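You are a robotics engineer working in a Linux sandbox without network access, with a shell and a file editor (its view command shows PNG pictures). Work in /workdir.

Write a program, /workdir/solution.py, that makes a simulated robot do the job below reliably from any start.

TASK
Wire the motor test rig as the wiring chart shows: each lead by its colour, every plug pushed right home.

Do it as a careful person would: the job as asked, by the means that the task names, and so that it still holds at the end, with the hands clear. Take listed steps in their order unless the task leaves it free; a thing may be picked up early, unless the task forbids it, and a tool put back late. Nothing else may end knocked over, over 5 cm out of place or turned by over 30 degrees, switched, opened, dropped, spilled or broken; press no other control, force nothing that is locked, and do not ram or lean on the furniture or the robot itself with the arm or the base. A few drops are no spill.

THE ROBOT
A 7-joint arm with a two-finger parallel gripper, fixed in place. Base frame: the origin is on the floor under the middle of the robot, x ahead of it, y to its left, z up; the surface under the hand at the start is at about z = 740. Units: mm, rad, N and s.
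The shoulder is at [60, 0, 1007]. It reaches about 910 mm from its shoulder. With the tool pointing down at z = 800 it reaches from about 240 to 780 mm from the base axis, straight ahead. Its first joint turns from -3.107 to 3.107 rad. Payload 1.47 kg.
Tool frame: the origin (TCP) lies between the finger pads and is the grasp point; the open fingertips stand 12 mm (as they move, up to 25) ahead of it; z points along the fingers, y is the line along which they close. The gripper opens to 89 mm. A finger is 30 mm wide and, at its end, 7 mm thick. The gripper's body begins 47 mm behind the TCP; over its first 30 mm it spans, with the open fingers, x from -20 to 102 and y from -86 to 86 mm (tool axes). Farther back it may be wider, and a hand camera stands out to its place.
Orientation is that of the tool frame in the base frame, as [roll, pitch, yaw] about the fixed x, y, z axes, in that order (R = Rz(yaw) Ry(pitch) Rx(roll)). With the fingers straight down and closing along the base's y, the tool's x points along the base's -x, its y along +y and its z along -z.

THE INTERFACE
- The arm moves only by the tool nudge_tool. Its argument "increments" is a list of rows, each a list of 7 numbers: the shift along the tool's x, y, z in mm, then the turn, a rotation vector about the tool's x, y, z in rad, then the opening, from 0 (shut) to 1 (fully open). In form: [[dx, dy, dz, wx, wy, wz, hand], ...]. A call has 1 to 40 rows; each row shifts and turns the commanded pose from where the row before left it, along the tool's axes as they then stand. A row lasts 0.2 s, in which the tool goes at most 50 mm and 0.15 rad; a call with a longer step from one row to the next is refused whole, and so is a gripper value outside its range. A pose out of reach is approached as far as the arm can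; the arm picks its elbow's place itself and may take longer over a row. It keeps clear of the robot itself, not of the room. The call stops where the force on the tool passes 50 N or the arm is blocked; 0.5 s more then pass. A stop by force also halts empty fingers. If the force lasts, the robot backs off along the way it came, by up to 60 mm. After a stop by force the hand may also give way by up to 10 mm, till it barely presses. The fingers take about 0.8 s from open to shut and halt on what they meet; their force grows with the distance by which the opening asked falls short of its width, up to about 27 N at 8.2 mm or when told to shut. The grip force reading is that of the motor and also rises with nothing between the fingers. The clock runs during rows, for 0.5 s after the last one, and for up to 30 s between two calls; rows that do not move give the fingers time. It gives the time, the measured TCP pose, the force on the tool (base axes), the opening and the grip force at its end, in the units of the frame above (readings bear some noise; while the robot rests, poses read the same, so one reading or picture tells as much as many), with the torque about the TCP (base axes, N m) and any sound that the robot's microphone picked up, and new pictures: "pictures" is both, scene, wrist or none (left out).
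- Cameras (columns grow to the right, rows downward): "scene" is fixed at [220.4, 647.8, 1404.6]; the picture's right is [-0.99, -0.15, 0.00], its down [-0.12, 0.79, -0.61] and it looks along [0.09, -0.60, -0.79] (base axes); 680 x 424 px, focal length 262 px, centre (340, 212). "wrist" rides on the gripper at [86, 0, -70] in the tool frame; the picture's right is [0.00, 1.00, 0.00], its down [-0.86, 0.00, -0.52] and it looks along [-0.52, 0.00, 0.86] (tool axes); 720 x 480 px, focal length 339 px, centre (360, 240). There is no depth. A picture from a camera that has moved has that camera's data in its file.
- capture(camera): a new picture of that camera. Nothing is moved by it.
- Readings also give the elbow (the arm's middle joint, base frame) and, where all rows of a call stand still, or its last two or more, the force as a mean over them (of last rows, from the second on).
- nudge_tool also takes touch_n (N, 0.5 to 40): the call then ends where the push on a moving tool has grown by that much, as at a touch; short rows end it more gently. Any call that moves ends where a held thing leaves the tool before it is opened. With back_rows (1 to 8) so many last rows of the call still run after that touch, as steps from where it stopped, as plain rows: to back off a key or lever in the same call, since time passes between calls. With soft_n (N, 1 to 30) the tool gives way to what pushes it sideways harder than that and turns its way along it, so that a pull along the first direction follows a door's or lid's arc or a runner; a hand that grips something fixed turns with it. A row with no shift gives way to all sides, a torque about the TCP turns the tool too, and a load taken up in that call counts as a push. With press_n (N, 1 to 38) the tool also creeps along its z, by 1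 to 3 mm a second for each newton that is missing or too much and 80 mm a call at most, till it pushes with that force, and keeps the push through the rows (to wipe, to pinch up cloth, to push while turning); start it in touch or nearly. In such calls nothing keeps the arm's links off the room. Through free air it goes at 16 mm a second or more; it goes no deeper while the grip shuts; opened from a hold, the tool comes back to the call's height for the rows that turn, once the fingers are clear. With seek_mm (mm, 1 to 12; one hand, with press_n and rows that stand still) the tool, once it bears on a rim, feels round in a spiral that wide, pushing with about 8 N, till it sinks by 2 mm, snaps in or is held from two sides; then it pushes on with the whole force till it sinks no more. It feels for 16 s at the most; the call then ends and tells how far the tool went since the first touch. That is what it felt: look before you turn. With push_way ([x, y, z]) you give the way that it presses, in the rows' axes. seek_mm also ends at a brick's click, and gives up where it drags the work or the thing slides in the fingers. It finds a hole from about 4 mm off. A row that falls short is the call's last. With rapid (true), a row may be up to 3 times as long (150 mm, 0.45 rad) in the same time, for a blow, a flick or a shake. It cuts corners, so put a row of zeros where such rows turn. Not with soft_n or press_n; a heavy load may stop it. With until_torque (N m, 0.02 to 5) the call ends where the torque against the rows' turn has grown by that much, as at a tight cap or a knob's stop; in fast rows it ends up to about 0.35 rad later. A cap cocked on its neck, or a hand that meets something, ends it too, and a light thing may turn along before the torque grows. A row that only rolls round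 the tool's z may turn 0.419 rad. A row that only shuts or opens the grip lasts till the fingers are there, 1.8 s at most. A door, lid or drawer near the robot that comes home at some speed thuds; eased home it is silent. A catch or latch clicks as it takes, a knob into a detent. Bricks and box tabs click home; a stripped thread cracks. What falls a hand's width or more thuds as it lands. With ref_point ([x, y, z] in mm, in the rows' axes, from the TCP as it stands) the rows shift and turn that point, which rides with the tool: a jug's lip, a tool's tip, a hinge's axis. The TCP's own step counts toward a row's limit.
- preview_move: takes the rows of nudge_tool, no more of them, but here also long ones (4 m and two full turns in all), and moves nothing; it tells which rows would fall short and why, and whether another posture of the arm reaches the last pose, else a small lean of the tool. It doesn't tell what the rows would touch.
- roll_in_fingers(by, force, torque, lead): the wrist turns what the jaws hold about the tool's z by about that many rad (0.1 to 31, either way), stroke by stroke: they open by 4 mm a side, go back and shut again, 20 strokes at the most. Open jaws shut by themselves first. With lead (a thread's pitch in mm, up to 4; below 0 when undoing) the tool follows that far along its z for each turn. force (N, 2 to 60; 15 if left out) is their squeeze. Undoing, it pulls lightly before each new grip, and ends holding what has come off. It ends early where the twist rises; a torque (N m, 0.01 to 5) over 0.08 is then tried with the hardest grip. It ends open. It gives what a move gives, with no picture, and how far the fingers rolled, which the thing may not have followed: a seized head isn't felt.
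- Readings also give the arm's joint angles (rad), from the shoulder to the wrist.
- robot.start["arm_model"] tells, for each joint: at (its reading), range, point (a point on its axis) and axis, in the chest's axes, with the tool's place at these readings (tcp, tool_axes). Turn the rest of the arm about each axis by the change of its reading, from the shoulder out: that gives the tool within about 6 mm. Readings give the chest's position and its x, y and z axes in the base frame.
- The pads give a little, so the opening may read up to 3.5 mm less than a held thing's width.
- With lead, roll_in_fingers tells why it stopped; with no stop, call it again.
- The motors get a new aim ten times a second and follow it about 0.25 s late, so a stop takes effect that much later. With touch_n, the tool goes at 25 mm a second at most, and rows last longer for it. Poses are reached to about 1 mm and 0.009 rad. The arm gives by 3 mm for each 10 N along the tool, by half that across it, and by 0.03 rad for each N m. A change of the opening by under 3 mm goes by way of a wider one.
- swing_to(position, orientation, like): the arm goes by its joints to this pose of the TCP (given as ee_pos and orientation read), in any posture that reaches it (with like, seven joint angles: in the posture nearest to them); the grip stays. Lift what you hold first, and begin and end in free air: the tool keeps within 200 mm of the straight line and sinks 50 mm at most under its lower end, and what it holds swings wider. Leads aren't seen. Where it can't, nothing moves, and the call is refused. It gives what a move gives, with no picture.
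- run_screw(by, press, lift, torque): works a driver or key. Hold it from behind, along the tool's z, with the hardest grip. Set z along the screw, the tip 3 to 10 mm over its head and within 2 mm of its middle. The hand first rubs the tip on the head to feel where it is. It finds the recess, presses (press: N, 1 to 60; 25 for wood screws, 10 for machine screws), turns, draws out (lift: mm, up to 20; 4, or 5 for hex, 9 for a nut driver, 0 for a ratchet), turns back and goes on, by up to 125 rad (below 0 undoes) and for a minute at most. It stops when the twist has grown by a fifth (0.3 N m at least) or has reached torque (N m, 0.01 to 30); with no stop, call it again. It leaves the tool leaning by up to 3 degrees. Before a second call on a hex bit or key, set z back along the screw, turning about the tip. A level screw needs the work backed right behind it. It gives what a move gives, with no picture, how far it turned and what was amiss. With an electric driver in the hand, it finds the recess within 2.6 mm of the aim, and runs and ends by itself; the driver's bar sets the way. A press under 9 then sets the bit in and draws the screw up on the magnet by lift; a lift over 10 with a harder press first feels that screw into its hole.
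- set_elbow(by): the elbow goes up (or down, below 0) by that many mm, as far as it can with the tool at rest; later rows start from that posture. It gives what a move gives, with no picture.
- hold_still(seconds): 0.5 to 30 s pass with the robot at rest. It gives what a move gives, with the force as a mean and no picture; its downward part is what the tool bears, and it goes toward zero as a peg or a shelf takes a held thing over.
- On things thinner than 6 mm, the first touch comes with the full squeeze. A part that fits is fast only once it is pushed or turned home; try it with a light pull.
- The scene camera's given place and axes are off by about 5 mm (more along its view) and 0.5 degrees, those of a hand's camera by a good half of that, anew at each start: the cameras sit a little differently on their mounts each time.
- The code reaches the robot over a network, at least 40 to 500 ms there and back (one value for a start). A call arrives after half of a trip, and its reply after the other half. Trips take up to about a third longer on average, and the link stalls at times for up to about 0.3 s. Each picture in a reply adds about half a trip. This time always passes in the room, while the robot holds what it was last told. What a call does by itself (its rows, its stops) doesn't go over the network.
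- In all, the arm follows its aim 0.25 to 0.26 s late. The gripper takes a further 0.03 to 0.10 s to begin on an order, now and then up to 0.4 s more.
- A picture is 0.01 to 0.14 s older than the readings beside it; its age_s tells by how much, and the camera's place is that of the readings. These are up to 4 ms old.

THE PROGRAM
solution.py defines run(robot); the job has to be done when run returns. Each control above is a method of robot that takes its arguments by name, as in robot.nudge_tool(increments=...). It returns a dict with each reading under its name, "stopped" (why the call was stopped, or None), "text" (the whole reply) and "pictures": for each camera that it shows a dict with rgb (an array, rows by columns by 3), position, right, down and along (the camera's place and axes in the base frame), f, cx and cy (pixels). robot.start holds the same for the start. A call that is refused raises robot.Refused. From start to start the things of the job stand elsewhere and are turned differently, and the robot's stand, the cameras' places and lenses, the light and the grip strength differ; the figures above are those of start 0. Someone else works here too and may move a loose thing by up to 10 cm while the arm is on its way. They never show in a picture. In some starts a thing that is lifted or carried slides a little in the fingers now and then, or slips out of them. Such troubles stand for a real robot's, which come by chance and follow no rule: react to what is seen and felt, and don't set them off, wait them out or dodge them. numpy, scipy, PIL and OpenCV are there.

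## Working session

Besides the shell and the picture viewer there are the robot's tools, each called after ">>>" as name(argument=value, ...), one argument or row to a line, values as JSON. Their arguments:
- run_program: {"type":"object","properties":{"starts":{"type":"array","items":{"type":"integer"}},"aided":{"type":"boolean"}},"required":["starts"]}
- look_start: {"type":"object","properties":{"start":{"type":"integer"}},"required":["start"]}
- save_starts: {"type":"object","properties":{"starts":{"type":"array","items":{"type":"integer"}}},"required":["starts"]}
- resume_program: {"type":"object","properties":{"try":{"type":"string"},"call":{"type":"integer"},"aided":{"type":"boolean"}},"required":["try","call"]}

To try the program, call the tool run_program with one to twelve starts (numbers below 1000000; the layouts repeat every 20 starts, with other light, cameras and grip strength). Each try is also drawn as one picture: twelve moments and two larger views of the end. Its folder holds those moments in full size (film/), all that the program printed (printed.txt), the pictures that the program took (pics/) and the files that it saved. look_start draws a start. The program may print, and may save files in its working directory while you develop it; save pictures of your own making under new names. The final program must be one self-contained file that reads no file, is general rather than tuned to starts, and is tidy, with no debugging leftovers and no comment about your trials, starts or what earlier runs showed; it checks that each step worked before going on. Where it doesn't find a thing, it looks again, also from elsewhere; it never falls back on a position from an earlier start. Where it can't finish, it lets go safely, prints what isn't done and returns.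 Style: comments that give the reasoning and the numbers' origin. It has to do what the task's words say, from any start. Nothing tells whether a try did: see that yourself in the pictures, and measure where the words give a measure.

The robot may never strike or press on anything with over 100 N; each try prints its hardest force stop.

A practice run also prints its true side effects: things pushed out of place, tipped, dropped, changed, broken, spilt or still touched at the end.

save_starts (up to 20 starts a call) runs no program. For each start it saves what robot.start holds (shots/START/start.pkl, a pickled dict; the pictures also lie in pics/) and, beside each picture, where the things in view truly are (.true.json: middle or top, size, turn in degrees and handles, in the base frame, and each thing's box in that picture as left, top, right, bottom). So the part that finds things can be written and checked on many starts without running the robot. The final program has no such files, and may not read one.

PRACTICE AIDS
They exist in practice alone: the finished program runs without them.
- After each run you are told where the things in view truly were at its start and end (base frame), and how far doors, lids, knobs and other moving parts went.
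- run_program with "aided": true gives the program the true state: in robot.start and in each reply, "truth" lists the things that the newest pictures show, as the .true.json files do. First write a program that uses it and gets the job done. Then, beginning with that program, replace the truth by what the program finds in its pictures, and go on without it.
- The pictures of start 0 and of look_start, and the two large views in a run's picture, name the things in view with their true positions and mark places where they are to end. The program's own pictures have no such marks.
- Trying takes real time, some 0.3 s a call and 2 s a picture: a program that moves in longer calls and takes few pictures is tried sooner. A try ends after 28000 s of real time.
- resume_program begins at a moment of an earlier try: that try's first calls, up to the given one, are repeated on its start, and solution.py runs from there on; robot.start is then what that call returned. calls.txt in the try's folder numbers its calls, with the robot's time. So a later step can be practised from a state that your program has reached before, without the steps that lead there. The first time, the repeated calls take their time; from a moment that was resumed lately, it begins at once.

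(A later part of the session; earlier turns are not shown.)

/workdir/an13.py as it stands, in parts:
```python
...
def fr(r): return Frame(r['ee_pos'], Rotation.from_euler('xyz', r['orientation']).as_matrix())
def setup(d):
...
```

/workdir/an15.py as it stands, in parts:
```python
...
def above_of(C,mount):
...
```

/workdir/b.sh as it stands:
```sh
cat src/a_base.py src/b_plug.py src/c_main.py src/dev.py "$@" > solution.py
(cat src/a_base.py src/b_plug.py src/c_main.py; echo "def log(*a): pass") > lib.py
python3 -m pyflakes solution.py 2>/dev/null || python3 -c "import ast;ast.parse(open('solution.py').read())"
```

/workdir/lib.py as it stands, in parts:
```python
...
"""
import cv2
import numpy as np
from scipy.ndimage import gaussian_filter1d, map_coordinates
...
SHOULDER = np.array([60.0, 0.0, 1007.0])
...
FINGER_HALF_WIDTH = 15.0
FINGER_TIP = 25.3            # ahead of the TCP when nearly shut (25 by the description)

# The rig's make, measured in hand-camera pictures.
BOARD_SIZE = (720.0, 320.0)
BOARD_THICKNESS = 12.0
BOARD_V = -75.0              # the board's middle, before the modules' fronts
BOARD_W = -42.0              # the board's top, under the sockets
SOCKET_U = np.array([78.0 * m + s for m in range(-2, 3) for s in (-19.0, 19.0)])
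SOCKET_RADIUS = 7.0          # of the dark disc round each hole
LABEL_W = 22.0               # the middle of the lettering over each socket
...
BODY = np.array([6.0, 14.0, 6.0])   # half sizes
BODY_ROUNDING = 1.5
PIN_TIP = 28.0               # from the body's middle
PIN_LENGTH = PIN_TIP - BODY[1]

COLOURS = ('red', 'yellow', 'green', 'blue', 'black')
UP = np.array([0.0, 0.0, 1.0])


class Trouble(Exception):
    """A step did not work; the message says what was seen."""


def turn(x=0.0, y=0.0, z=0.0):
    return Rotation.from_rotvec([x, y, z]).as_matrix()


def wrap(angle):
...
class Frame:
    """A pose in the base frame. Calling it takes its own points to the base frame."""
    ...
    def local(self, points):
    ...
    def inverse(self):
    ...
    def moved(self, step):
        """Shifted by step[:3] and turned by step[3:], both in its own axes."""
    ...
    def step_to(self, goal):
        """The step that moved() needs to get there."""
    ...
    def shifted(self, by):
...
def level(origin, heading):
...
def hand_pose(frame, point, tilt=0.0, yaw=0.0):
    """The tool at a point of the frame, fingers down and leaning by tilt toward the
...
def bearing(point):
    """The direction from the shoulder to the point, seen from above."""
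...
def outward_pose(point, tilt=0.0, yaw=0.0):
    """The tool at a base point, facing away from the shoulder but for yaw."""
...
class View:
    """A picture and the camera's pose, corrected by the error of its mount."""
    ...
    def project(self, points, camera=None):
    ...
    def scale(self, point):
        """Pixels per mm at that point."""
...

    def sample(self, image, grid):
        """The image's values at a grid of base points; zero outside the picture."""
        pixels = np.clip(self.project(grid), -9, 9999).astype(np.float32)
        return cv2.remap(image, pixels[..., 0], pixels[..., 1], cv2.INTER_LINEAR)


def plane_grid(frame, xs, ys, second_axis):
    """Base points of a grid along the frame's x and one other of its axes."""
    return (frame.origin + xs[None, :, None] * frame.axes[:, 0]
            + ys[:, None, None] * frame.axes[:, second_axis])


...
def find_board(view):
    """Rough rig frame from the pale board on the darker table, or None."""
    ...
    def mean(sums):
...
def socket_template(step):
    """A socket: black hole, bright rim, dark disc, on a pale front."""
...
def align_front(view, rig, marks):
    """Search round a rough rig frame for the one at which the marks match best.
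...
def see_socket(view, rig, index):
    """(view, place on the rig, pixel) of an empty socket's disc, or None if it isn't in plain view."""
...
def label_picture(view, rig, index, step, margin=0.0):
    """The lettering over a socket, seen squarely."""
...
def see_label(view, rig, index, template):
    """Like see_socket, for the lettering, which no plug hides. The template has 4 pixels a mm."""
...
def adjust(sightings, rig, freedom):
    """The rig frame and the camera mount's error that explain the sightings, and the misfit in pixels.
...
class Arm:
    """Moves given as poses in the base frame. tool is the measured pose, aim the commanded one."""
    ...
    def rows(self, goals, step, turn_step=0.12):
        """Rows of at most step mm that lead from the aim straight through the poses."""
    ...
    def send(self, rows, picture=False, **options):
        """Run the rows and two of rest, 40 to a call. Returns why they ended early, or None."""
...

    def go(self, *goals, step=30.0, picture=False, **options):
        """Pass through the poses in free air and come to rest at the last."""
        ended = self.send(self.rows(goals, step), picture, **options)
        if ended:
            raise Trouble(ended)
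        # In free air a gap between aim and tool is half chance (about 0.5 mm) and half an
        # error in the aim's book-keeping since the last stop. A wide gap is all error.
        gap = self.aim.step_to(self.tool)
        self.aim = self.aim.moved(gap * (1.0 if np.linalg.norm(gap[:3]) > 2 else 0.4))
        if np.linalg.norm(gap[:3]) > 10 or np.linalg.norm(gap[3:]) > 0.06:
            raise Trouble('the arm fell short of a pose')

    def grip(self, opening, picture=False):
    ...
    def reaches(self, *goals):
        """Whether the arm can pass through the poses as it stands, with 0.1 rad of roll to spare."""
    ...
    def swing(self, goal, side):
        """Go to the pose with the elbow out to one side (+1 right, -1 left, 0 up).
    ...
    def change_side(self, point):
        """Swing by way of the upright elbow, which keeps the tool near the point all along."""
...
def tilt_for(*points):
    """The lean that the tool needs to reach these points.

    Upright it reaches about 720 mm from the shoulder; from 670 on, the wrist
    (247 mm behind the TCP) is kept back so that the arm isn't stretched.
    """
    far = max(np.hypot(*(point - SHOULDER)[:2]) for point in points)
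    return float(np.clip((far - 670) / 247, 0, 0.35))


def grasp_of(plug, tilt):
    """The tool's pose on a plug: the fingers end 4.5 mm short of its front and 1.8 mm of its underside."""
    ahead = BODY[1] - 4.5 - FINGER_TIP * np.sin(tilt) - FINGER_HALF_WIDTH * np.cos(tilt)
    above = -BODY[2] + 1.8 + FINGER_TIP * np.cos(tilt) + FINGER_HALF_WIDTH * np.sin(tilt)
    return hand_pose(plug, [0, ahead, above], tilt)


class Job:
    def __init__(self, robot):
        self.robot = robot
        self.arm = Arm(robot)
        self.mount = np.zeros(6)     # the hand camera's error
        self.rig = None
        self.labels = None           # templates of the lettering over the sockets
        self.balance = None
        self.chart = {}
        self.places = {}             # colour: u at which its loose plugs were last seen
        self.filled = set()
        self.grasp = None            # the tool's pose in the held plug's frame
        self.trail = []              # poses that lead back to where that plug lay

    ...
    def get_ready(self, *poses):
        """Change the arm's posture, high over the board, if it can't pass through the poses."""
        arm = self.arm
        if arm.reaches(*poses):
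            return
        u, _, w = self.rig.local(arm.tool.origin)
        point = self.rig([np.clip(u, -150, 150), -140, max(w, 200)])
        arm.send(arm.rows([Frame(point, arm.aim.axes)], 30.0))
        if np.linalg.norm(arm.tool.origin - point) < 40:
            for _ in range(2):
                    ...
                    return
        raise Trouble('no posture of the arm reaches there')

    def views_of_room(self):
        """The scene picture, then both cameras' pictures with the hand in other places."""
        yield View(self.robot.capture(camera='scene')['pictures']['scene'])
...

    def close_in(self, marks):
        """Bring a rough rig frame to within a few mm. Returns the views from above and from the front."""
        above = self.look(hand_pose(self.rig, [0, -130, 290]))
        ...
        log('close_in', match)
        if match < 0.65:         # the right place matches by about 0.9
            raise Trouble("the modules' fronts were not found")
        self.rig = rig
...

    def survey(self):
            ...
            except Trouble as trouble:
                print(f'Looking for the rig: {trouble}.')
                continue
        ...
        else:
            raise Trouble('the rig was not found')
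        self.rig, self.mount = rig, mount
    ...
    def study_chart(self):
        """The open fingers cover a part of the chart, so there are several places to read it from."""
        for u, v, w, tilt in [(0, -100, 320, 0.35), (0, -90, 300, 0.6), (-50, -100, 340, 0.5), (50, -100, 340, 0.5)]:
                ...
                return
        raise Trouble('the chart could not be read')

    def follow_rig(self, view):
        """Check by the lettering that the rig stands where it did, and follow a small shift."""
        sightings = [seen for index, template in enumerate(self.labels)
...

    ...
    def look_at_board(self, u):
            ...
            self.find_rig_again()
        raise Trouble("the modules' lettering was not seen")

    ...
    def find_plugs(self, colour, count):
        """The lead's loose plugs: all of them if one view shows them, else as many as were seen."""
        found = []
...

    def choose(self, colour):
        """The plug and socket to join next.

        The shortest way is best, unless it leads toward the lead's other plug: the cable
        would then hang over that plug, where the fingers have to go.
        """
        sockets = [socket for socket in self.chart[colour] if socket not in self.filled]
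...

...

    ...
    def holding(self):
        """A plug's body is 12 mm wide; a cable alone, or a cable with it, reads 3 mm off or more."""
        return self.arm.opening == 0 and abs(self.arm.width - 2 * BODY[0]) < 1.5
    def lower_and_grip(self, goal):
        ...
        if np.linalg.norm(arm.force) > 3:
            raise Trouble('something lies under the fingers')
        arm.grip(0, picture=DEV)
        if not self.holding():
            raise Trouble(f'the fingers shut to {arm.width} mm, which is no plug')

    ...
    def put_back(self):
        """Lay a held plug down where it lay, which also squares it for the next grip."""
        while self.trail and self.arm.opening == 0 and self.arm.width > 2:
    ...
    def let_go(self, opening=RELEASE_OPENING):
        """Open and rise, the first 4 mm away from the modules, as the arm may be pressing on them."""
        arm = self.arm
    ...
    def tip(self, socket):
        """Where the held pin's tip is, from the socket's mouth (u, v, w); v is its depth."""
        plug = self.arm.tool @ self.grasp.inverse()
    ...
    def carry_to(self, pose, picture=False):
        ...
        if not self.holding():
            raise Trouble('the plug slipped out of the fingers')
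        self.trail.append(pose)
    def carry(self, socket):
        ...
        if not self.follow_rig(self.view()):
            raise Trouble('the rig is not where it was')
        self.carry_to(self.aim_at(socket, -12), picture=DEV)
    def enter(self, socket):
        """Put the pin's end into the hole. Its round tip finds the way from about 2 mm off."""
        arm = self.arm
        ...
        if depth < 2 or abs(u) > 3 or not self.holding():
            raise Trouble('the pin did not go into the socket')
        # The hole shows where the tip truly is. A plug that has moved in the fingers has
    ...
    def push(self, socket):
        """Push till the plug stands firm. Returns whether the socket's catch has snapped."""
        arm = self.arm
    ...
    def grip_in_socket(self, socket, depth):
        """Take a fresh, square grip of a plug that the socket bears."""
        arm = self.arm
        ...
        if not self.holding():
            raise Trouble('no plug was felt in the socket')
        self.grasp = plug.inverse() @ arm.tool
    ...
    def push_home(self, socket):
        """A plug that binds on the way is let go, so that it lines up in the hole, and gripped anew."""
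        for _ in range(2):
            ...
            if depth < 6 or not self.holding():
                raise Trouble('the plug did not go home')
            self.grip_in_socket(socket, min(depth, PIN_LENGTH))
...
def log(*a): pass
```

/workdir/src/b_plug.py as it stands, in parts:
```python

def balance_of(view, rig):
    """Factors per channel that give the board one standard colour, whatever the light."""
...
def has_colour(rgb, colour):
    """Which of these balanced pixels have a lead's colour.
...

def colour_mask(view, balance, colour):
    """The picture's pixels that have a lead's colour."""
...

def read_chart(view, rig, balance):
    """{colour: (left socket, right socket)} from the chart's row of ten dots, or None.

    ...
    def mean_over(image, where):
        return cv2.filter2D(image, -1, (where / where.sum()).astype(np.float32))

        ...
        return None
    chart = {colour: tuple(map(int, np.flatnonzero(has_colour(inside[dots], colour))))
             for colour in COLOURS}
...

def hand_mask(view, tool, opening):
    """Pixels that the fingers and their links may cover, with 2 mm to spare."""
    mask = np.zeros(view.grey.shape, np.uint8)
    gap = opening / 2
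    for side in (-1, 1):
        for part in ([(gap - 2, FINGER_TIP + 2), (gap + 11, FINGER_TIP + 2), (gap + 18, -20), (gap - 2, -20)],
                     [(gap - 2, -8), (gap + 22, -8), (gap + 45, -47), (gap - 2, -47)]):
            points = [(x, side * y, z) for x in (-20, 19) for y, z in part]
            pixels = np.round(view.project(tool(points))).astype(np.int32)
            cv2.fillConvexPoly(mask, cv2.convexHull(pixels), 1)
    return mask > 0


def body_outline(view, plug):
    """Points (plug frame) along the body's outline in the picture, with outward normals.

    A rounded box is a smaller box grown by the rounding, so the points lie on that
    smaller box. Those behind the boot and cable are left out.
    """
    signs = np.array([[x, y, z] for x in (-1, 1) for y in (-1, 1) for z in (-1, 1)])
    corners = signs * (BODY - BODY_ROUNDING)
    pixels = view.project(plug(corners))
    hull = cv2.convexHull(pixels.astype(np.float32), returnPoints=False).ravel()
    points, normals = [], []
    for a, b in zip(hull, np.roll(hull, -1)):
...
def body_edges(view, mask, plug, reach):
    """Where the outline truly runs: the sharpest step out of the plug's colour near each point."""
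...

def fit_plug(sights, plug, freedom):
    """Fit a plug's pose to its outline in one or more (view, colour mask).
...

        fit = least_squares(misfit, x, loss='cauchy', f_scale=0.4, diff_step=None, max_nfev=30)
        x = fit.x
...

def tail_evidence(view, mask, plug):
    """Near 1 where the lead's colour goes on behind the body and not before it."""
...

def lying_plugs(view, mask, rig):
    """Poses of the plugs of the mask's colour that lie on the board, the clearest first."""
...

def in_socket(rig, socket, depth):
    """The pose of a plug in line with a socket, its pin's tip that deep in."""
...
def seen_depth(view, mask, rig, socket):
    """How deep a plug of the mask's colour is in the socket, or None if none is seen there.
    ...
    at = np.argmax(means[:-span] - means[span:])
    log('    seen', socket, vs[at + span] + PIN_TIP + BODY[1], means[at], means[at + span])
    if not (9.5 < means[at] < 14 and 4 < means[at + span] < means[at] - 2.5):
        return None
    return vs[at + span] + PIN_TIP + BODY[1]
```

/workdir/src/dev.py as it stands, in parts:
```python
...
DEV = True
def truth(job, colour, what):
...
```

```bash
cd /workdir && cp -r src src_v3 && python3 - <<'E'
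p='src/a_base.py';s=open(p).read()
s=s.replace('''class Trouble(Exception):
    """A step did not work; the message says what was seen."""
''','''class Trouble(Exception):
    """A step did not work; the message says what was seen."""


class Caught(Exception):
    """The hand is held fast, so the job cannot go on."""
''')
s=s.replace('''    def go(self, *goals, step=30.0, picture=False, **options):
        """Pass through the poses in free air and come to rest at the last."""
        ended = self.send(self.rows(goals, step), picture, **options)
''','''    def feel(self, *goals, step=10.0, force=6.0, picture=False):
        """Pass through the poses, unless something resists by that force. Returns why not, or None.

        The arm could drag or lift the whole rig by a cable without reaching its own
        force limit, so every move is made this way.
        """
        return self.send(self.rows(goals, step), picture, touch_n=force)

    def go(self, *goals, **options):
        """Like feel, where nothing should be in the way."""
        ended = self.feel(*goals, **options)
''')
s=s.replace("SOCKET_RADIUS = 7.0 ","MODULES_U, MODULES_TOP = 195.0, 68.0     # the row's half length; its height with the knobs\nSOCKET_RADIUS = 7.0 ")
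s=s.replace("PIN_LENGTH = PIN_TIP - BODY[1]\n","PIN_LENGTH = PIN_TIP - BODY[1]\nBOOT_LENGTH = 10.0\nCABLE_WIDTH = 4.0\nPLUG_SPACING = 64.0          # between the two ends of a lead as it is laid out\n")
s=s.replace('''    def sample(self, image, grid):''','''    def covered(self, points):
        """The pixels behind the convex body with these corners."""
        mask = np.zeros(self.grey.shape, np.uint8)
        pixels = np.clip(np.round(self.project(points)), -9999, 9999).astype(np.int32)
        return cv2.fillConvexPoly(mask, cv2.convexHull(pixels), 1) > 0

    def sample(self, image, grid):''')
s=s.replace('''def plane_grid(''','''def lattice(xs, ys, zs):
    return np.array(list(product(xs, ys, zs)), float)


def plane_grid(''')
s=s.replace("import cv2\n","from itertools import islice, product\n\nimport cv2\n")
open(p,'w').write(s)

p='src/b_plug.py';s=open(p).read()
a=s.index('def colour_mask(');b=s.index('def read_chart(')
s=s[:a]+s[b:]
a=s.index('def hand_mask(');b=s.index('def body_outline(')
s=s[:a]+'''def hand_mask(view, tool, opening):
    """Pixels that the fingers and their links may cover, with 2 mm to spare."""
    gap = opening / 2
    finger = [(gap - 2, FINGER_TIP + 2), (gap + 11, FINGER_TIP + 2), (gap + 18, -20), (gap - 2, -20)]
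    link = [(gap - 2, -8), (gap + 22, -8), (gap + 45, -47), (gap - 2, -47)]
    return np.any([view.covered(tool([(x, side * y, z) for x in (-20, 19) for y, z in part]))
                   for side in (-1, 1) for part in (finger, link)], axis=0)


def lead_masks(view, balance, hidden):
    """{colour: 1 where a pixel that isn't hidden has that lead's colour, else 0}"""
    def grown(mask, by):
        return cv2.dilate(mask.astype(np.uint8), np.ones((2 * by + 1, 2 * by + 1))) > 0

    rgb = view.rgb * balance
    masks = {colour: has_colour(rgb, colour) for colour in COLOURS}
    # Green or blue that blurs into the board looks black. Black that blurs into
    # the board looks like board in shade, so that counts only next to full black.
    black = masks['black'] & ~grown(masks['green'] | masks['blue'], 2)
    masks['black'] = grown(black, 1) & (rgb.max(axis=-1) < 110)
    return {colour: (mask & ~hidden).astype(np.float32) for colour, mask in masks.items()}


'''+s[b:]
s=s.replace('''    signs = np.array([[x, y, z] for x in (-1, 1) for y in (-1, 1) for z in (-1, 1)])
    corners = signs * (BODY - BODY_ROUNDING)
''','''    corners = lattice((-1, 1), (-1, 1), (-1, 1)) * (BODY - BODY_ROUNDING)
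''')
s=s.replace(", diff_step=None, max_nfev=30",", max_nfev=30")
a=s.index('def lying_plugs(');b=s.index('def in_socket(')
s=s[:a]+'''def lying_matches(view, mask, rig, pattern, least):
    """Plug frames on the board, or on the table round it, at which the mask matches
    pattern(x, y) by that much, the best first."""
    cell = 1.5
    floor = rig.moved([0, 0, BOARD_W + BODY[2], 0, 0, 0])
    us, vs = np.arange(-460, 460, cell), np.arange(-330, 110, cell)
    top = view.sample(mask, plane_grid(floor, us, vs, 1))
    top[np.ix_(vs > -2, np.abs(us) < MODULES_U + 40)] = 0      # the modules and what they hide
    across, ahead = np.meshgrid(*[np.arange(-22, 23) * cell] * 2)
    headings = np.radians(np.arange(0, 360, 15))
    scores = [cv2.filter2D(top, -1, pattern(across * cos + ahead * sin, ahead * cos - across * sin))
              for cos, sin in zip(np.cos(headings), np.sin(headings))]
    score, best_heading = np.max(scores, axis=0), np.argmax(scores, axis=0)
    while score.max() >= least:
        row, col = np.unravel_index(score.argmax(), score.shape)
        cv2.circle(score, (int(col), int(row)), int(11 / cell), 0, -1)
        match = floor.moved([us[col], vs[row], 0, 0, 0, headings[best_heading[row, col]]])
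        if abs(us[col]) > BOARD_SIZE[0] / 2 or abs(vs[row] - BOARD_V) > BOARD_SIZE[1] / 2:
            sight = match.origin - view.camera.origin
            match = match.shifted(sight * BOARD_THICKNESS / abs(sight[2]))
        yield match


def share_of(part):
    return (part / part.sum()).astype(np.float32)


def plug_pattern(x, y):
    body = (np.abs(x) < 5.5) & (np.abs(y) < 14)
    tail = (np.abs(x) < 2) & (y < -15) & (y > -31)
    beside = (np.abs(x) < 15) & (np.abs(y) < 27) & ((np.abs(x) > 9.5) | (y > 20))
    return 0.8 * share_of(body) + 0.2 * share_of(tail) - share_of(beside)


def cable_pattern(x, y):
    along = np.abs(y) < FINGER_HALF_WIDTH + 3
    return share_of(along & (np.abs(x) < 1.6)) - 2 * share_of(along & (np.abs(x) > 4) & (np.abs(x) < 8))


def lying_plugs(view, mask, rig):
    """Poses of the loose plugs of the mask's colour, the clearest first."""
    plugs = []
    for guess in islice(lying_matches(view, mask, rig, plug_pattern, 0.55), 6):    # a bare cable scores 0.5
        plug, quality = fit_plug(view, mask, guess, [4, 4, 0, 0, 0, 0.3])
        evidence = tail_evidence(view, mask, plug)
        if evidence < 0:
            plug = plug.moved([0, 0, 0, 0, 0, np.pi])
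        if quality > 0.45:
            plugs.append((quality + 0.3 * abs(evidence), plug))
    distinct = []
    for _, plug in sorted(plugs, key=lambda entry: -entry[0]):
        if not any(np.all(np.abs(other.local(plug.origin))[:2] < [9, 27]) for other in distinct):
            distinct.append(plug)
    return distinct


def cable_spots(view, mask, rig):
    """Frames in which to pinch the cable as if it were a plug, with the fingers 1.3 mm lower."""
    return [spot.moved([0, 0, 0, 0, 0, np.pi * (spot.axes[:, 1] @ rig.axes[:, 1] < 0)]).moved([0, 5, -1.3, 0, 0, 0])
            for spot in islice(lying_matches(view, mask, rig, cable_pattern, 0.45), 40)]


def lies_clear(view, masks, colour, plug, rig):
    """Whether nothing else of any lead is seen where the open fingers go down to the plug.

    A cable that got between them too would catch on their pads.
    """
    room = view.covered(plug(lattice((-23, 23), (-23, 12), (-BODY[2], -BOARD_W))))
    room &= ~view.covered(rig(lattice((-MODULES_U - 3, MODULES_U + 3), (-3, 70), (BOARD_W, MODULES_TOP))))
    own = view.covered(plug(lattice((-9, 9), (-40, 50), (-BODY[2], BODY[2]))))
    pin = view.covered(plug(lattice((-5, 5), (BODY[1] - 2, PIN_TIP + 4), (-BODY[2], BODY[2]))))
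    pixels = sum(mask[room & ~(own if name == colour else pin)].sum() for name, mask in masks.items())
    log('    clutter', pixels / view.scale(plug.origin) ** 2)
    return pixels / view.scale(plug.origin) ** 2 < 8 * CABLE_WIDTH      # 8 mm of cable


'''+s[b:]
# one view is all that fit_plug is ever given
a=s.index('def fit_plug(');b=s.index('def tail_evidence(')
s=s[:a]+'''def fit_plug(view, mask, plug, freedom):
    """Fit a plug's pose to its outline in the picture.

    freedom says how far each of the pose's six numbers may be off (0 holds it).
    Returns the pose and the share of the outline that lies on a real edge.
    """
    freedom = np.array(freedom, float)
    start, x = plug, np.zeros(6)
    for reach in (4.0, 2.5, 1.5):
        points, normals, pixels, count = body_edges(view, mask, plug, reach)
        if len(points) < 12:
            return plug, 0.0

        def misfit(x):
            pose = start.moved(x * freedom)
            gaps = ((view.project(pose(points)) - pixels) * normals).sum(axis=1) / view.scale(pose.origin)
            return np.concatenate([gaps + BODY_ROUNDING, 0.3 * x])

        fit = least_squares(misfit, x, loss='cauchy', f_scale=0.4, max_nfev=30)
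        x = fit.x
        plug = start.moved(x * freedom)
    return plug, np.sum(np.abs(fit.fun[:-6]) < 0.7) / count


'''+s[b:]
s=s.replace('''    log('    seen', socket, vs[at + span] + PIN_TIP + BODY[1], means[at], means[at + span])
''','''    log('    seen', socket, vs[at + span] + PIN_TIP + BODY[1] - 1, means[at], means[at + span])
''').replace("    return vs[at + span] + PIN_TIP + BODY[1]\n","    return vs[at + span] + PIN_TIP + BODY[1] - 1      # its rounding puts the shoulder 1 mm ahead\n")
open(p,'w').write(s)
E
cat > src/c_main.py <<'E'


# ---------------------------------------------------------------- the job

PICK_OPENING = 28.0          # 8 mm to spare on each side of a plug
RELEASE_OPENING = 22.0       # clears the plugs next door, 38 mm off
TRAVEL_W = 85.0              # the TCP's height at which the fingers pass over all wiring
CLEAR_W = 200.0              # too high for a cable that is plugged in to reach
CARRY_W = 34.0               # a carried plug's height, clear of the plugs that are in
SEATING_FORCE = 12.5         # the socket's spring takes 8 N; the loose rig slides at about 16


def tilt_for(*points):
    """The lean that the tool needs to reach these points.

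    Upright it reaches about 720 mm from the shoulder; from 670 on, the wrist
    (247 mm behind the TCP) is kept back so that the arm isn't stretched.
    """
    far = max(np.hypot(*(point - SHOULDER)[:2]) for point in points)
    return float(np.clip((far - 670) / 247, 0, 0.35))


def grasp_of(plug, tilt):
    """The tool's pose on a plug: the fingers end 4.5 mm short of its front and 1.8 mm of its underside."""
    ahead = BODY[1] - 4.5 - FINGER_TIP * np.sin(tilt) - FINGER_HALF_WIDTH * np.cos(tilt)
    above = -BODY[2] + 1.8 + FINGER_TIP * np.cos(tilt) + FINGER_HALF_WIDTH * np.sin(tilt)
    return hand_pose(plug, [0, ahead, above], tilt)


class Job:
    def __init__(self, robot):
        self.robot = robot
        self.arm = Arm(robot)
        self.mount = np.zeros(6)     # the hand camera's error
        self.rig = None
        self.labels = None           # templates of the lettering over the sockets
        self.balance = None
        self.chart = {}              # socket: colour
        self.places = {}             # colour: u at which the lead was laid out
        self.filled = set()
        self.grasp = None            # the tool's pose in the held plug's frame
        self.trail = []              # poses that lead back to where that plug lay
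        self.last_u = 0.0            # where along the board the fingers last let go

    # ------------------------------------------------------------ looking

    def view(self):
        return View(self.arm.reply['pictures']['wrist'], self.mount)

    def look(self, pose):
        self.get_ready(pose)
        self.arm.go(pose, picture=True)
        return self.view()

    def masks(self, view):
        """The leads' colours in the picture just taken."""
        return lead_masks(view, self.balance, hand_mask(view, self.arm.tool, self.arm.width))

    def overhead(self):
        """The nearest point high over the board's middle, where the arm is free in any posture."""
        u, _, w = self.rig.local(self.arm.tool.origin)
        return self.rig([np.clip(u, -150, 150), -140, max(w, CLEAR_W)])

    def get_ready(self, *poses):
        """Change the arm's posture if it can't pass through the poses."""
        arm = self.arm
        if arm.reaches(*poses):
            return
        point = self.overhead()
        arm.feel(Frame(point, arm.aim.axes))
        if np.linalg.norm(arm.tool.origin - point) < 25 and np.linalg.norm(arm.force) < 3:
            for _ in range(2):
                arm.change_side(point)
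                if arm.reaches(*poses):
                    return
        raise Trouble('no posture of the arm reaches there')

    def views_of_room(self):
        """The scene picture, then both cameras' pictures with the hand in other places."""
        yield View(self.robot.capture(camera='scene')['pictures']['scene'])
        for angle in (0.8, 0.0, -0.8, 1.6, -1.6):
            point = SHOULDER + [400 * np.cos(angle), 400 * np.sin(angle), 100]
            try:
                self.arm.swing(outward_pose(point, tilt=0.2, yaw=-0.2), 1)
            except Trouble as trouble:
                print(f'Looking round: {trouble}.')
            for camera in ('wrist', 'scene'):
                yield View(self.robot.capture(camera=camera)['pictures'][camera])

    def close_in(self, marks):
        """Bring a rough rig frame to within a few mm. Returns the views from above and from the front."""
        above = self.look(hand_pose(self.rig, [0, -130, 290]))
        self.rig = find_board(above) or self.rig
        front = self.look(hand_pose(self.rig, [0, -110, 130], tilt=0.55))
        rig, match = align_front(front, self.rig, marks)
        log('close_in', match)
        if match < 0.65:         # the right place matches by about 0.9
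            raise Trouble("the modules' fronts were not found")
        self.rig = rig
        return above, front

    def survey(self):
        """Find the rig's exact place and the camera mount's error from the sockets, seen from five sides."""
        arm = self.arm
        start = hand_pose(self.rig, [0, -130, 290])
        arm.swing(start, 1 if wrap(self.rig.heading + np.pi / 2 - bearing(start.origin)) < 0 else -1)
        above, front = self.close_in([(socket_template(1.0), u, 0) for u in SOCKET_U])
        views = [front]
        for u, v, w, tilt, yaw in [(0, -75, 70, 0.35, 0), (0, -90, 70, 0, 0),
                                   (-50, -80, 90, 0.2, -0.7), (40, -80, 90, 0.3, 0.25)]:
            pose = hand_pose(self.rig, [u * arm.side, v, w], tilt, yaw * arm.side)
            if arm.reaches(pose):
                views.append(self.look(pose))
        sightings = [seen for view in views for index in range(10) if (seen := see_socket(view, self.rig, index))]
        if len(sightings) < 15:
            raise Trouble('too few sockets were seen')
        # The mount is off by about 3 mm (more along the view) and 0.005 rad.
        rig, mount, misfit = adjust(sightings, self.rig, [20, 20, 20, 0.05, 3, 3, 6, 0.005, 0.005, 0.005])
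        log('rig', rig.origin, np.degrees(rig.heading), 'mount', mount[:3], mount[3:] * 1000, misfit, len(sightings), len(views))
        if misfit > 0.6:
            raise Trouble('the views of the sockets do not agree')
        self.rig, self.mount = rig, mount
        for view in (above, front):
            view.camera = view.given.moved(mount)
        self.labels = [label_picture(front, rig, index, 0.25) for index in range(10)]
        self.balance = balance_of(above, rig)

    def find_rig(self):
        for view in self.views_of_room():
            self.rig = find_board(view)
            if self.rig is None:
                continue
            try:
                return self.survey()
            except Trouble as trouble:
                print(f'Looking for the rig: {trouble}.')
                self.arm.feel(Frame(self.overhead(), self.arm.aim.axes))
        raise Trouble('the rig was not found')

    def study_chart(self):
        """The open fingers cover a part of the chart, so there are several places to read it from."""
        for u, v, w, tilt in [(0, -100, 320, 0.35), (0, -90, 300, 0.6), (-50, -100, 340, 0.5), (50, -100, 340, 0.5)]:
            self.chart = read_chart(self.look(hand_pose(self.rig, [u, v, w], tilt)), self.rig, self.balance)
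            log(self.chart)
            if self.chart:
                return
        raise Trouble('the chart could not be read')

    def follow_rig(self, view):
        """Check by the lettering that the rig stands where it did, and follow a small shift."""
        sightings = [seen for index, template in enumerate(self.labels)
                     if (seen := see_label(view, self.rig, index, template))]
        log('    labels', len(sightings))
        if len(sightings) >= 2:
            rig = adjust(sightings, self.rig, [5, 5, 0, 0.005] + [0] * 6)[0]
            place = np.mean([place for _, place, _ in sightings], axis=0)
            log('    shift', self.rig.local(rig(place)) - place)
            if np.linalg.norm(rig(place) - self.rig(place)) > 1.2:       # less is within the measure's error
                self.rig = rig
        return len(sightings)

    def find_rig_again(self):
        _, front = self.close_in([(cv2.GaussianBlur(template, (0, 0), 2)[::4, ::4], u, LABEL_W)
                                  for template, u in zip(self.labels, SOCKET_U)])
        for _ in range(3):       # each round may turn the frame only a little
            self.follow_rig(front)

    def look_at_rig(self, u, v, w):
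        """The view from a point of the rig's frame, with the rig's place checked."""
        for _ in range(2):
            view = self.look(hand_pose(self.rig, [u, v, w], tilt_for(self.rig([u, v + 25, 0]))))
            if self.follow_rig(view) >= 2:
                return view
            self.find_rig_again()
        raise Trouble("the modules' lettering was not seen")

    def board_views(self, u):
        """Views of the board, with their masks: from near u first, then from all along it."""
        others = sorted(range(-260, 261, 130), key=lambda other: abs(other - u))
        for place in [np.clip(u, -270, 270)] + others:
            view = self.look_at_rig(place, -100, 130)
            yield view, self.masks(view)
        for place in others:
            view = self.look(hand_pose(self.rig, [place, -190, 130]))
            yield view, self.masks(view)

    def locate_leads(self):
        """Where along the board each lead is laid out."""
        for view, masks in self.board_views(0):
            for colour in set(COLOURS) - set(self.places):
                plugs = lying_plugs(view, masks[colour], self.rig)
                if len(plugs) == 2:
                    self.places[colour] = self.middle_of(plugs)
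            if len(self.places) == len(COLOURS):
                break
        log(self.places)
        self.places = {colour: self.places.get(colour, 0.0) for colour in COLOURS}

    def middle_of(self, plugs):
        return float(np.mean([self.rig.local(plug.origin)[0] for plug in plugs]))

    # ------------------------------------------------------------ picking up

    def empty_sockets(self, colour):
        return [socket for socket in self.chart if self.chart[socket] == colour and socket not in self.filled]

    def find_plugs(self, colour, count):
        """The lead's loose plugs: all of them if one view shows them, else as many as were seen."""
        found = []
        for view, masks in self.board_views(self.places[colour]):
            plugs = lying_plugs(view, masks[colour], self.rig)
            log('plugs', colour, [(np.round(self.rig.local(p.origin), 1), round(np.degrees(wrap(p.heading - self.rig.heading)))) for p in plugs])
            truth(self, colour, 'wide')
            if len(plugs) >= count:
                return plugs[:count]
            found = found or plugs
        return found

    def choose(self, plugs, sockets):
        """The plug and socket to join next.

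        The shortest way is best, unless it leads toward the lead's other plug: the cable
        would then hang over that plug, where the fingers have to go.
        """
        def cost(pair):
            u = self.rig.local(pair[0].origin)[0]
            way = SOCKET_U[pair[1]] - u
            return way * np.sign(self.middle_of(plugs) - u) > 10, abs(way)

        return min(product(plugs, sockets), key=cost)

    def hand_fits(self, pose):
        """Whether the hand, down at the board, is clear of the modules and of the plugs that are in."""
        across = np.linspace(-1, 1, 7)
        fingers = self.rig.local(pose(lattice((-16, 0, 16), 24 * across, [FINGER_TIP])))
        body = self.rig.local(pose(lattice((-20, 55, 130), 86 * across, [-47])))     # with the camera
        u, v, _ = np.vstack([fingers, body]).T
        if np.any((np.abs(u) < MODULES_U + 12) & (v > -4)):
            return False
        near = fingers[fingers[:, 1] > -2 * BODY[1] - BOOT_LENGTH - 4]
        return not np.any(np.abs(near[:, :1] - SOCKET_U[list(self.filled)]) < BODY[0] + 3)

    def holding(self):
        """A plug's body is 12 mm wide; a cable alone, or a cable with it, reads 3 mm off or more."""
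        return self.arm.opening == 0 and abs(self.arm.width - 2 * BODY[0]) < 1.5

    def lower_and_grip(self, goal):
        """Come straight down, feeling for things in the way, and shut the fingers."""
        arm = self.arm
        arm.go(goal.shifted(12 * UP), step=5.0)
        arm.go(goal, step=2.0)
        if np.linalg.norm(arm.force) > 3:
            raise Trouble('something lies under the fingers')
        arm.grip(0, picture=DEV)

    def pick_up(self, colour, plug, socket):
        arm = self.arm
        tilt = tilt_for(plug.origin, self.rig([SOCKET_U[socket], -20, 0]))
        grasp, seated = grasp_of(plug, tilt), grasp_of(in_socket(self.rig, socket, PIN_LENGTH), tilt)
        if not self.hand_fits(grasp):
            raise Trouble('the plug lies too near the modules')
        self.get_ready(grasp.shifted(100 * UP), grasp, grasp.shifted(70 * UP), seated.shifted(CARRY_W * UP), seated)
        arm.go(grasp.shifted(100 * UP), grasp.shifted(55 * UP), picture=True)
        view = self.view()
        masks = self.masks(view)
        plug, quality = fit_plug(view, masks[colour], plug, [3, 3, 0, 0, 0, 0.2])
        log('close', self.rig.local(plug.origin), np.degrees(wrap(plug.heading - self.rig.heading)), quality)
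        truth(self, colour, 'close')
        if quality < 0.5:
            raise Trouble('from close by, no plug was seen to lie in that place')
        if not lies_clear(view, masks, colour, plug, self.rig):
            raise Trouble('a cable is in the way of the fingers')
        goal = grasp_of(plug, tilt)
        self.lower_and_grip(goal)
        if not self.holding():
            raise Trouble(f'the fingers shut to {arm.width} mm, which is no plug')
        # The pads centre and square the plug; only its place along them is the arm's to miss.
        self.grasp = hand_pose(level([0, 0, 0], 0), plug.local(arm.tool.origin) * [0, 1, 1], tilt)
        log('held', self.grasp.origin)
        truth(self, colour, 'closed')
        self.trail = [goal]

    def draw_out(self, colour, plug):
        """Pull a plug that can't be taken where it lies back toward its lead's own place, by the cable."""
        arm = self.arm
        u = self.rig.local(plug.origin)[0]
        view = self.look_at_rig(np.clip(u, -270, 270), -115, 130)
        masks = self.masks(view)
        behind = plug([0, -45, 0])
        for spot in sorted(cable_spots(view, masks[colour], self.rig),
                           key=lambda spot: np.linalg.norm(spot.origin - behind)):
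            grasp = grasp_of(spot, tilt_for(spot.origin))
            if self.hand_fits(grasp) and lies_clear(view, masks, colour, spot, self.rig):
                break
        else:
            raise Trouble('no free stretch of the cable was seen')
        sideways = np.clip(u, *(self.places[colour] + np.array([-0.5, 0.5]) * PLUG_SPACING)) - u
        start = self.rig.local(spot.origin)
        front = max(start[1] - 50, BOARD_V - BOARD_SIZE[1] / 2 + 25)
        end = self.rig.moved([start[0] + sideways, front, start[2] + 3, 0, 0, 0])
        path = [grasp.shifted(3 * UP + (front - start[1]) * self.rig.axes[:, 1]), grasp_of(end, tilt_for(end.origin))]
        log('draw', start, np.degrees(wrap(spot.heading - self.rig.heading)), self.rig.local(end.origin))
        self.get_ready(grasp.shifted(100 * UP), grasp, *path)
        try:
            arm.go(grasp.shifted(100 * UP))
            self.lower_and_grip(grasp)
            if not 1 < arm.width < CABLE_WIDTH + 2:
                raise Trouble(f'the fingers shut to {arm.width} mm, which is no cable')
            arm.feel(grasp.shifted(3 * UP), *path, step=5.0, force=4, picture=DEV)
        finally:
            self.let_go()

    def put_back(self):
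        """Lay a held plug down where it lay, which also squares it for the next grip."""
        while self.trail and self.arm.opening == 0 and self.arm.width > 2:
            pose = self.trail.pop()
            # Out of a socket it takes 8 N; nothing else should resist.
            if self.arm.feel(pose, step=3.0, force=12 if self.trail else 5):
                break

    def let_go(self):
        """Open and rise, the first 4 mm away from the modules, as the arm may be pressing on them."""
        arm = self.arm
        self.trail = []
        self.last_u, _, w = self.rig.local(arm.tool.origin)
        if w < TRAVEL_W or arm.opening == 0:
            arm.grip(max(arm.opening, RELEASE_OPENING))
            back = arm.aim.shifted(-4 * self.rig.axes[:, 1] + 4 * UP)
            arm.feel(back, back.shifted(max(0.0, TRAVEL_W - w - 4) * UP))
        arm.opening = PICK_OPENING

    def come_free(self):
        """Rise clear of the wiring. A cable that has caught on a finger is slackened and tipped off."""
        arm = self.arm
        for tilt in (0.9, -0.6, 1.1, 0.0):
            ended = arm.feel(Frame(self.overhead(), arm.aim.axes), force=4)
            if np.linalg.norm(arm.force) < 3 and 'force' not in (ended or ''):
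                return
            log('tip off', tilt)
            arm.feel(*(hand_pose(self.rig, [self.last_u, -90, 50], lean) for lean in (0, tilt, 0)), force=10)
        raise Caught('a cable hangs on the hand')

    # ------------------------------------------------------------ plugging in

    def tip(self, socket):
        """Where the held pin's tip is, from the socket's mouth (u, v, w); v is its depth."""
        plug = self.arm.tool @ self.grasp.inverse()
        return self.rig.local(plug([0, PIN_TIP, 0])) - [SOCKET_U[socket], 0, 0]

    def aim_at(self, socket, depth):
        return in_socket(self.rig, socket, depth) @ self.grasp

    def carry_to(self, pose, picture=False):
        self.arm.go(pose, step=5.0, force=8, picture=picture)
        if not self.holding():
            raise Trouble('the plug slipped out of the fingers')
        self.trail.append(pose)

    def carry(self, socket):
        self.carry_to(self.arm.aim.shifted((CARRY_W - BOARD_W - BODY[2]) * UP))
        self.carry_to(self.aim_at(socket, -20).shifted(CARRY_W * UP), picture=True)
        if not self.follow_rig(self.view()):
            raise Trouble('the rig is not where it was')
        self.carry_to(self.aim_at(socket, -12), picture=DEV)

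    def enter(self, socket):
        """Put the pin's end into the hole. Its round tip finds the way from about 2 mm off."""
        arm = self.arm
        arm.heard = ''
        arm.go(self.aim_at(socket, -5), step=3.0, force=8)
        log('aim', self.tip(socket))
        arm.feel(self.aim_at(socket, 6), step=1.0, force=9)
        log('in', self.tip(socket), arm.force @ self.rig.axes)
        if self.tip(socket)[1] < 2 and self.holding():
            way = self.rig.axes[:, 1] @ arm.aim.axes
            arm.send([], press_n=9, seek_mm=7, push_way=way.tolist())
            arm.aim = arm.tool
            log('sought', self.tip(socket), arm.force @ self.rig.axes, arm.reply['text'][-120:])
        u, depth, w = self.tip(socket)
        # The pads centre the plug, so whatever gave way more than 3 mm to the side is not the hole.
        if depth < 2 or abs(u) > 3 or not self.holding():
            raise Trouble('the pin did not go into the socket')
        # The hole shows where the tip truly is. A plug that has moved in the fingers has
        # turned about the middle of the pads, and it binds unless it is levelled again.
        if abs(w) > 0.6:
            pivot = level([0, -2, 0], 0)
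            pitch = w / (PIN_TIP + 2)
            self.grasp = pivot @ Frame([0, 0, 0], turn(x=pitch)) @ pivot.inverse() @ self.grasp
            log('pitch', np.degrees(pitch), self.tip(socket))
        self.grasp = self.grasp.shifted([u, 0, 0])
        arm.send(arm.rows([self.aim_at(socket, depth + 1)], 1.0, 0.02), touch_n=9)

    def push(self, socket):
        """Push till the plug stands firm. Returns whether the socket's catch has snapped."""
        arm = self.arm
        inward = self.rig.axes[:, 1]
        # The arm gives by about 2.5 mm under the socket's spring; the rest goes in steps of
        # 0.8 mm, each of which adds about 3 N once the plug stands.
        way = PIN_LENGTH + 2.5 - self.rig.local((arm.aim @ self.grasp.inverse())([0, PIN_TIP, 0]))[1]
        arm.feel(arm.aim.shifted(way * inward), step=1.0, force=13)
        for _ in range(14):
            log('home', self.tip(socket), arm.force @ self.rig.axes, arm.heard)
            if -arm.force @ inward > SEATING_FORCE or self.tip(socket)[1] > PIN_LENGTH + 5:
                break
            arm.send(arm.rows([arm.aim.shifted(0.8 * inward)], 1.0))
        return 'snap' in arm.heard

    def grip_in_socket(self, socket, depth):
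        """Take a fresh, square grip of a plug that the socket bears."""
        arm = self.arm
        plug = in_socket(self.rig, socket, min(depth, PIN_LENGTH))
        goal = grasp_of(plug, tilt_for(plug.origin))
        arm.grip(RELEASE_OPENING)
        if np.linalg.norm(arm.tool.origin - goal.origin) > 20:
            arm.go(goal.shifted(50 * UP))
        arm.go(goal, step=2.0)
        arm.grip(0)
        if not self.holding():
            raise Trouble('no plug was felt in the socket')
        self.grasp = plug.inverse() @ arm.tool
        log('regrip')

    def push_home(self, socket):
        """A plug that binds on the way is let go, so that it lines up in the hole, and gripped anew."""
        for _ in range(3):
            if self.push(socket):
                self.filled.add(socket)
                return
            depth = self.tip(socket)[1]
            if depth < 6 or not self.holding():
                raise Trouble('the plug did not go home')
            self.grip_in_socket(socket, depth)

    def wire_plug(self, colour):
        """Take one loose plug of the lead to one of its sockets."""
        sockets = self.empty_sockets(colour)
        plugs = self.find_plugs(colour, len(sockets))
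        if not plugs:
            print(f'No loose {colour} plug is in view.')
            return self.draw_out(colour, self.rig.moved([self.last_u, -60, BOARD_W, 0, 0, 0]))
        plug, socket = self.choose(plugs, sockets)
        try:
            self.pick_up(colour, plug, socket)
        except Trouble as trouble:
            print(f'The {colour} plug was not taken: {trouble}.')
            log('TROUBLE', trouble)
            self.let_go()
            return self.draw_out(colour, plug)
        try:
            self.carry(socket)
            truth(self, colour, 'before')
            self.enter(socket)
            self.push_home(socket)
        except Trouble:
            self.put_back()
            raise
        finally:
            self.let_go()
        self.inspect(socket)

    # ------------------------------------------------------------ checking

    def depth_in(self, socket):
        """How deep the right plug is seen to be in the socket: 0 if that is empty, None if it is hidden."""
        for v, w in [(-40, TRAVEL_W), (-65, TRAVEL_W), (-30, TRAVEL_W + 25)]:
            view = self.look_at_rig(SOCKET_U[socket], v, w)
            if see_socket(view, self.rig, socket):
                return 0.0
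            depth = seen_depth(view, self.masks(view)[self.chart[socket]], self.rig, socket)
            if depth is not None:
                return max(depth, 1.0)
        return None

    def inspect(self, socket):
        """Look whether a socket has its plug home, and push one that stands out."""
        for _ in range(3):
            depth = self.depth_in(socket)
            log('inspect', self.chart[socket], socket, depth)
            if depth is None:        # then the catch's snap is all that there is to go by
                return
            if depth > PIN_LENGTH - 1.8:     # the picture is good to about 1 mm
                self.filled.add(socket)
                return
            self.filled.discard(socket)
            if depth == 0:
                return
            try:
                self.grip_in_socket(socket, depth)
                self.push(socket)
            finally:
                self.let_go()

    def attempt(self, step, *arguments):
        """Whether a step went through. If not, the hand is brought clear for the next."""
        try:
            step(*arguments)
            return True
        except (Trouble, self.robot.Refused) as trouble:
            print(f'{step.__name__.replace("_", " ")} {arguments[0]}: {trouble}.')
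            log('TROUBLE', trouble)
            self.come_free()
            return False

    def wire_lead(self, colour):
        for _ in range(7):           # two for its plugs, five to spare
            if self.empty_sockets(colour) and not self.attempt(self.wire_plug, colour):
                for socket in self.empty_sockets(colour):
                    self.attempt(self.inspect, socket)

    def run(self):
        self.find_rig()
        self.study_chart()
        self.arm.opening = PICK_OPENING
        self.locate_leads()
        for _ in range(3):
            # From the middle outward, so that no cable hangs over a lead that still lies on the board.
            for colour in sorted(COLOURS, key=lambda colour: abs(self.places[colour])):
                self.wire_lead(colour)
            for socket in range(len(SOCKET_U)):
                self.attempt(self.inspect, socket)
            if len(self.filled) == len(SOCKET_U):
                break
        self.come_free()


def run(robot):
    job = Job(robot)
    try:
        job.run()
    except (Trouble, Caught, robot.Refused) as trouble:
        print(f'Stopped: {trouble}.')
    missing = [str(socket + 1) for socket in range(len(SOCKET_U)) if socket not in job.filled]
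    print(f'Not done: no plug is home in sockets {", ".join(missing)} (from the left).' if missing
          else 'All ten plugs are home.')
E
python3 - <<'E'
p='/workdir/src/b_plug.py';s=open(p).read()
s=s.replace('"""{colour: (left socket, right socket)} from the chart\'s row of ten dots, or None.','"""{socket: colour} from the chart\'s row of ten dots, or None.')
a=s.index("    chart = {colour: tuple(");b=s.index("def hand_mask(")
s=s[:a]+'''    marks = np.array([has_colour(inside[dots], colour) for colour in COLOURS])
    if np.any(marks.sum(axis=1) != 2) or np.any(marks.sum(axis=0) != 1):
        return None
    return {socket: COLOURS[index] for socket, index in enumerate(marks.argmax(axis=0))}


'''+s[b:]
s=s.replace("cv2.filter2D(image, -1, (where / where.sum()).astype(np.float32))","cv2.filter2D(image, -1, share_of(where))")
s=s.replace('''def share_of(part):
    return (part / part.sum()).astype(np.float32)


''','')
s=s.replace('def balance_of(','''def share_of(part):
    """The kernel that takes the mean over a part."""
    return (part / part.sum()).astype(np.float32)


def balance_of(''',1)
open(p,'w').write(s)
E
sh b.sh; cat > an19.py <<'E'
from an15 import *
import lib
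got=[];lib.log=lambda *a: got.append(a)
for d in sorted(glob.glob('runs/014_start*')):
    C,mount,rig=setup(d);bal=balance_of(above_of(C,mount),rig)
    L=open(d+'/log.txt').read().split('\n');out=[];q=[]
    for l in L:
        if l.startswith('#') and 'PIC' in l: last=int(l.split()[1])
        if l.startswith('plugs'): c=l.split()[1]
        if l.startswith('close '):
            m=re.match(r'close \[(.*?)\] (\S+)',l);p=rig.moved([*map(float,m[1].split()),0,0,np.radians(float(m[2]))])
            r=C[last][2];v=View(r['pictures']['wrist'],mount);M=lead_masks(v,bal,hand_mask(v,fr(r),r['gripper_width']))
            p2,qq=fit_plug(v,M[c],p,[3,3,0,0,0,.2]);q.append(round(float(qq),2))
            lies_clear(v,M,c,p2,rig);out.append(int(got[-1][1]))
    print(d[9:],out,min(q))
E
python3 an19.py
```

```text
start1023 [0, 0, 0, 0, 0, 0, 0, 0, 0, 0] 0.98
start1129 [0, 0, 0, 0, 0, 0, 0, 0, 0, 0] 0.96
start114 [0, 0, 0, 0, 0, 0, 0, 0, 0, 0] 0.96
start1230 [0, 0, 0, 0, 0, 0, 0, 0, 0, 0] 0.83
start215 [0, 0, 0, 0, 0, 0, 0, 0, 0, 0] 0.96
start316 [0, 0, 0, 0, 0, 0, 0, 0, 0, 0] 0.96
start417 [0, 1, 0, 0, 0, 0, 10, 0, 0, 0] 0.67
start518 [0, 0, 0, 0, 0, 0, 204] 0.94
start619 [0, 0, 0, 0, 0, 0, 0, 0, 0, 0] 0.98
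start720 [3, 1, 0, 0, 0, 0, 0, 0, 0, 0] 0.94
start821 [0, 0, 0, 0, 0, 0, 0, 0, 0, 0] 0.94
start922 [1, 0, 0, 0, 0, 0, 0, 0, 0, 0] 0.74
```

```bash
cd /workdir && cat > src/t_drop.py <<'E'
# deliberate drops
_carry_to=Job.carry_to
_S={}
def _carry2(self,pose,picture=False):
    rng=_S.setdefault('rng',np.random.default_rng(int(self.robot.start['pictures']['wrist']['rgb'].sum())))
    stage=len(self.trail)
    if _S.get('n',0)<4 and rng.random()<{1:0.06,2:0.2,3:0.08}[stage]:
        _S['n']=_S.get('n',0)+1
        f=rng.uniform(0.1,1)
        self.arm.go(self.arm.aim.moved(self.arm.aim.step_to(pose)*f),step=5.0,force=8)
        self.arm.grip(24.0); self.arm.grip(0)
        log('DROP',stage,f,self.rig.local(self.arm.tool.origin)); print('DROP',stage)
        raise Trouble('the plug slipped out of the fingers')
    _carry_to(self,pose,picture)
Job.carry_to=_carry2
E
sh b.sh src/t_drop.py
```

```text
(no output)
```

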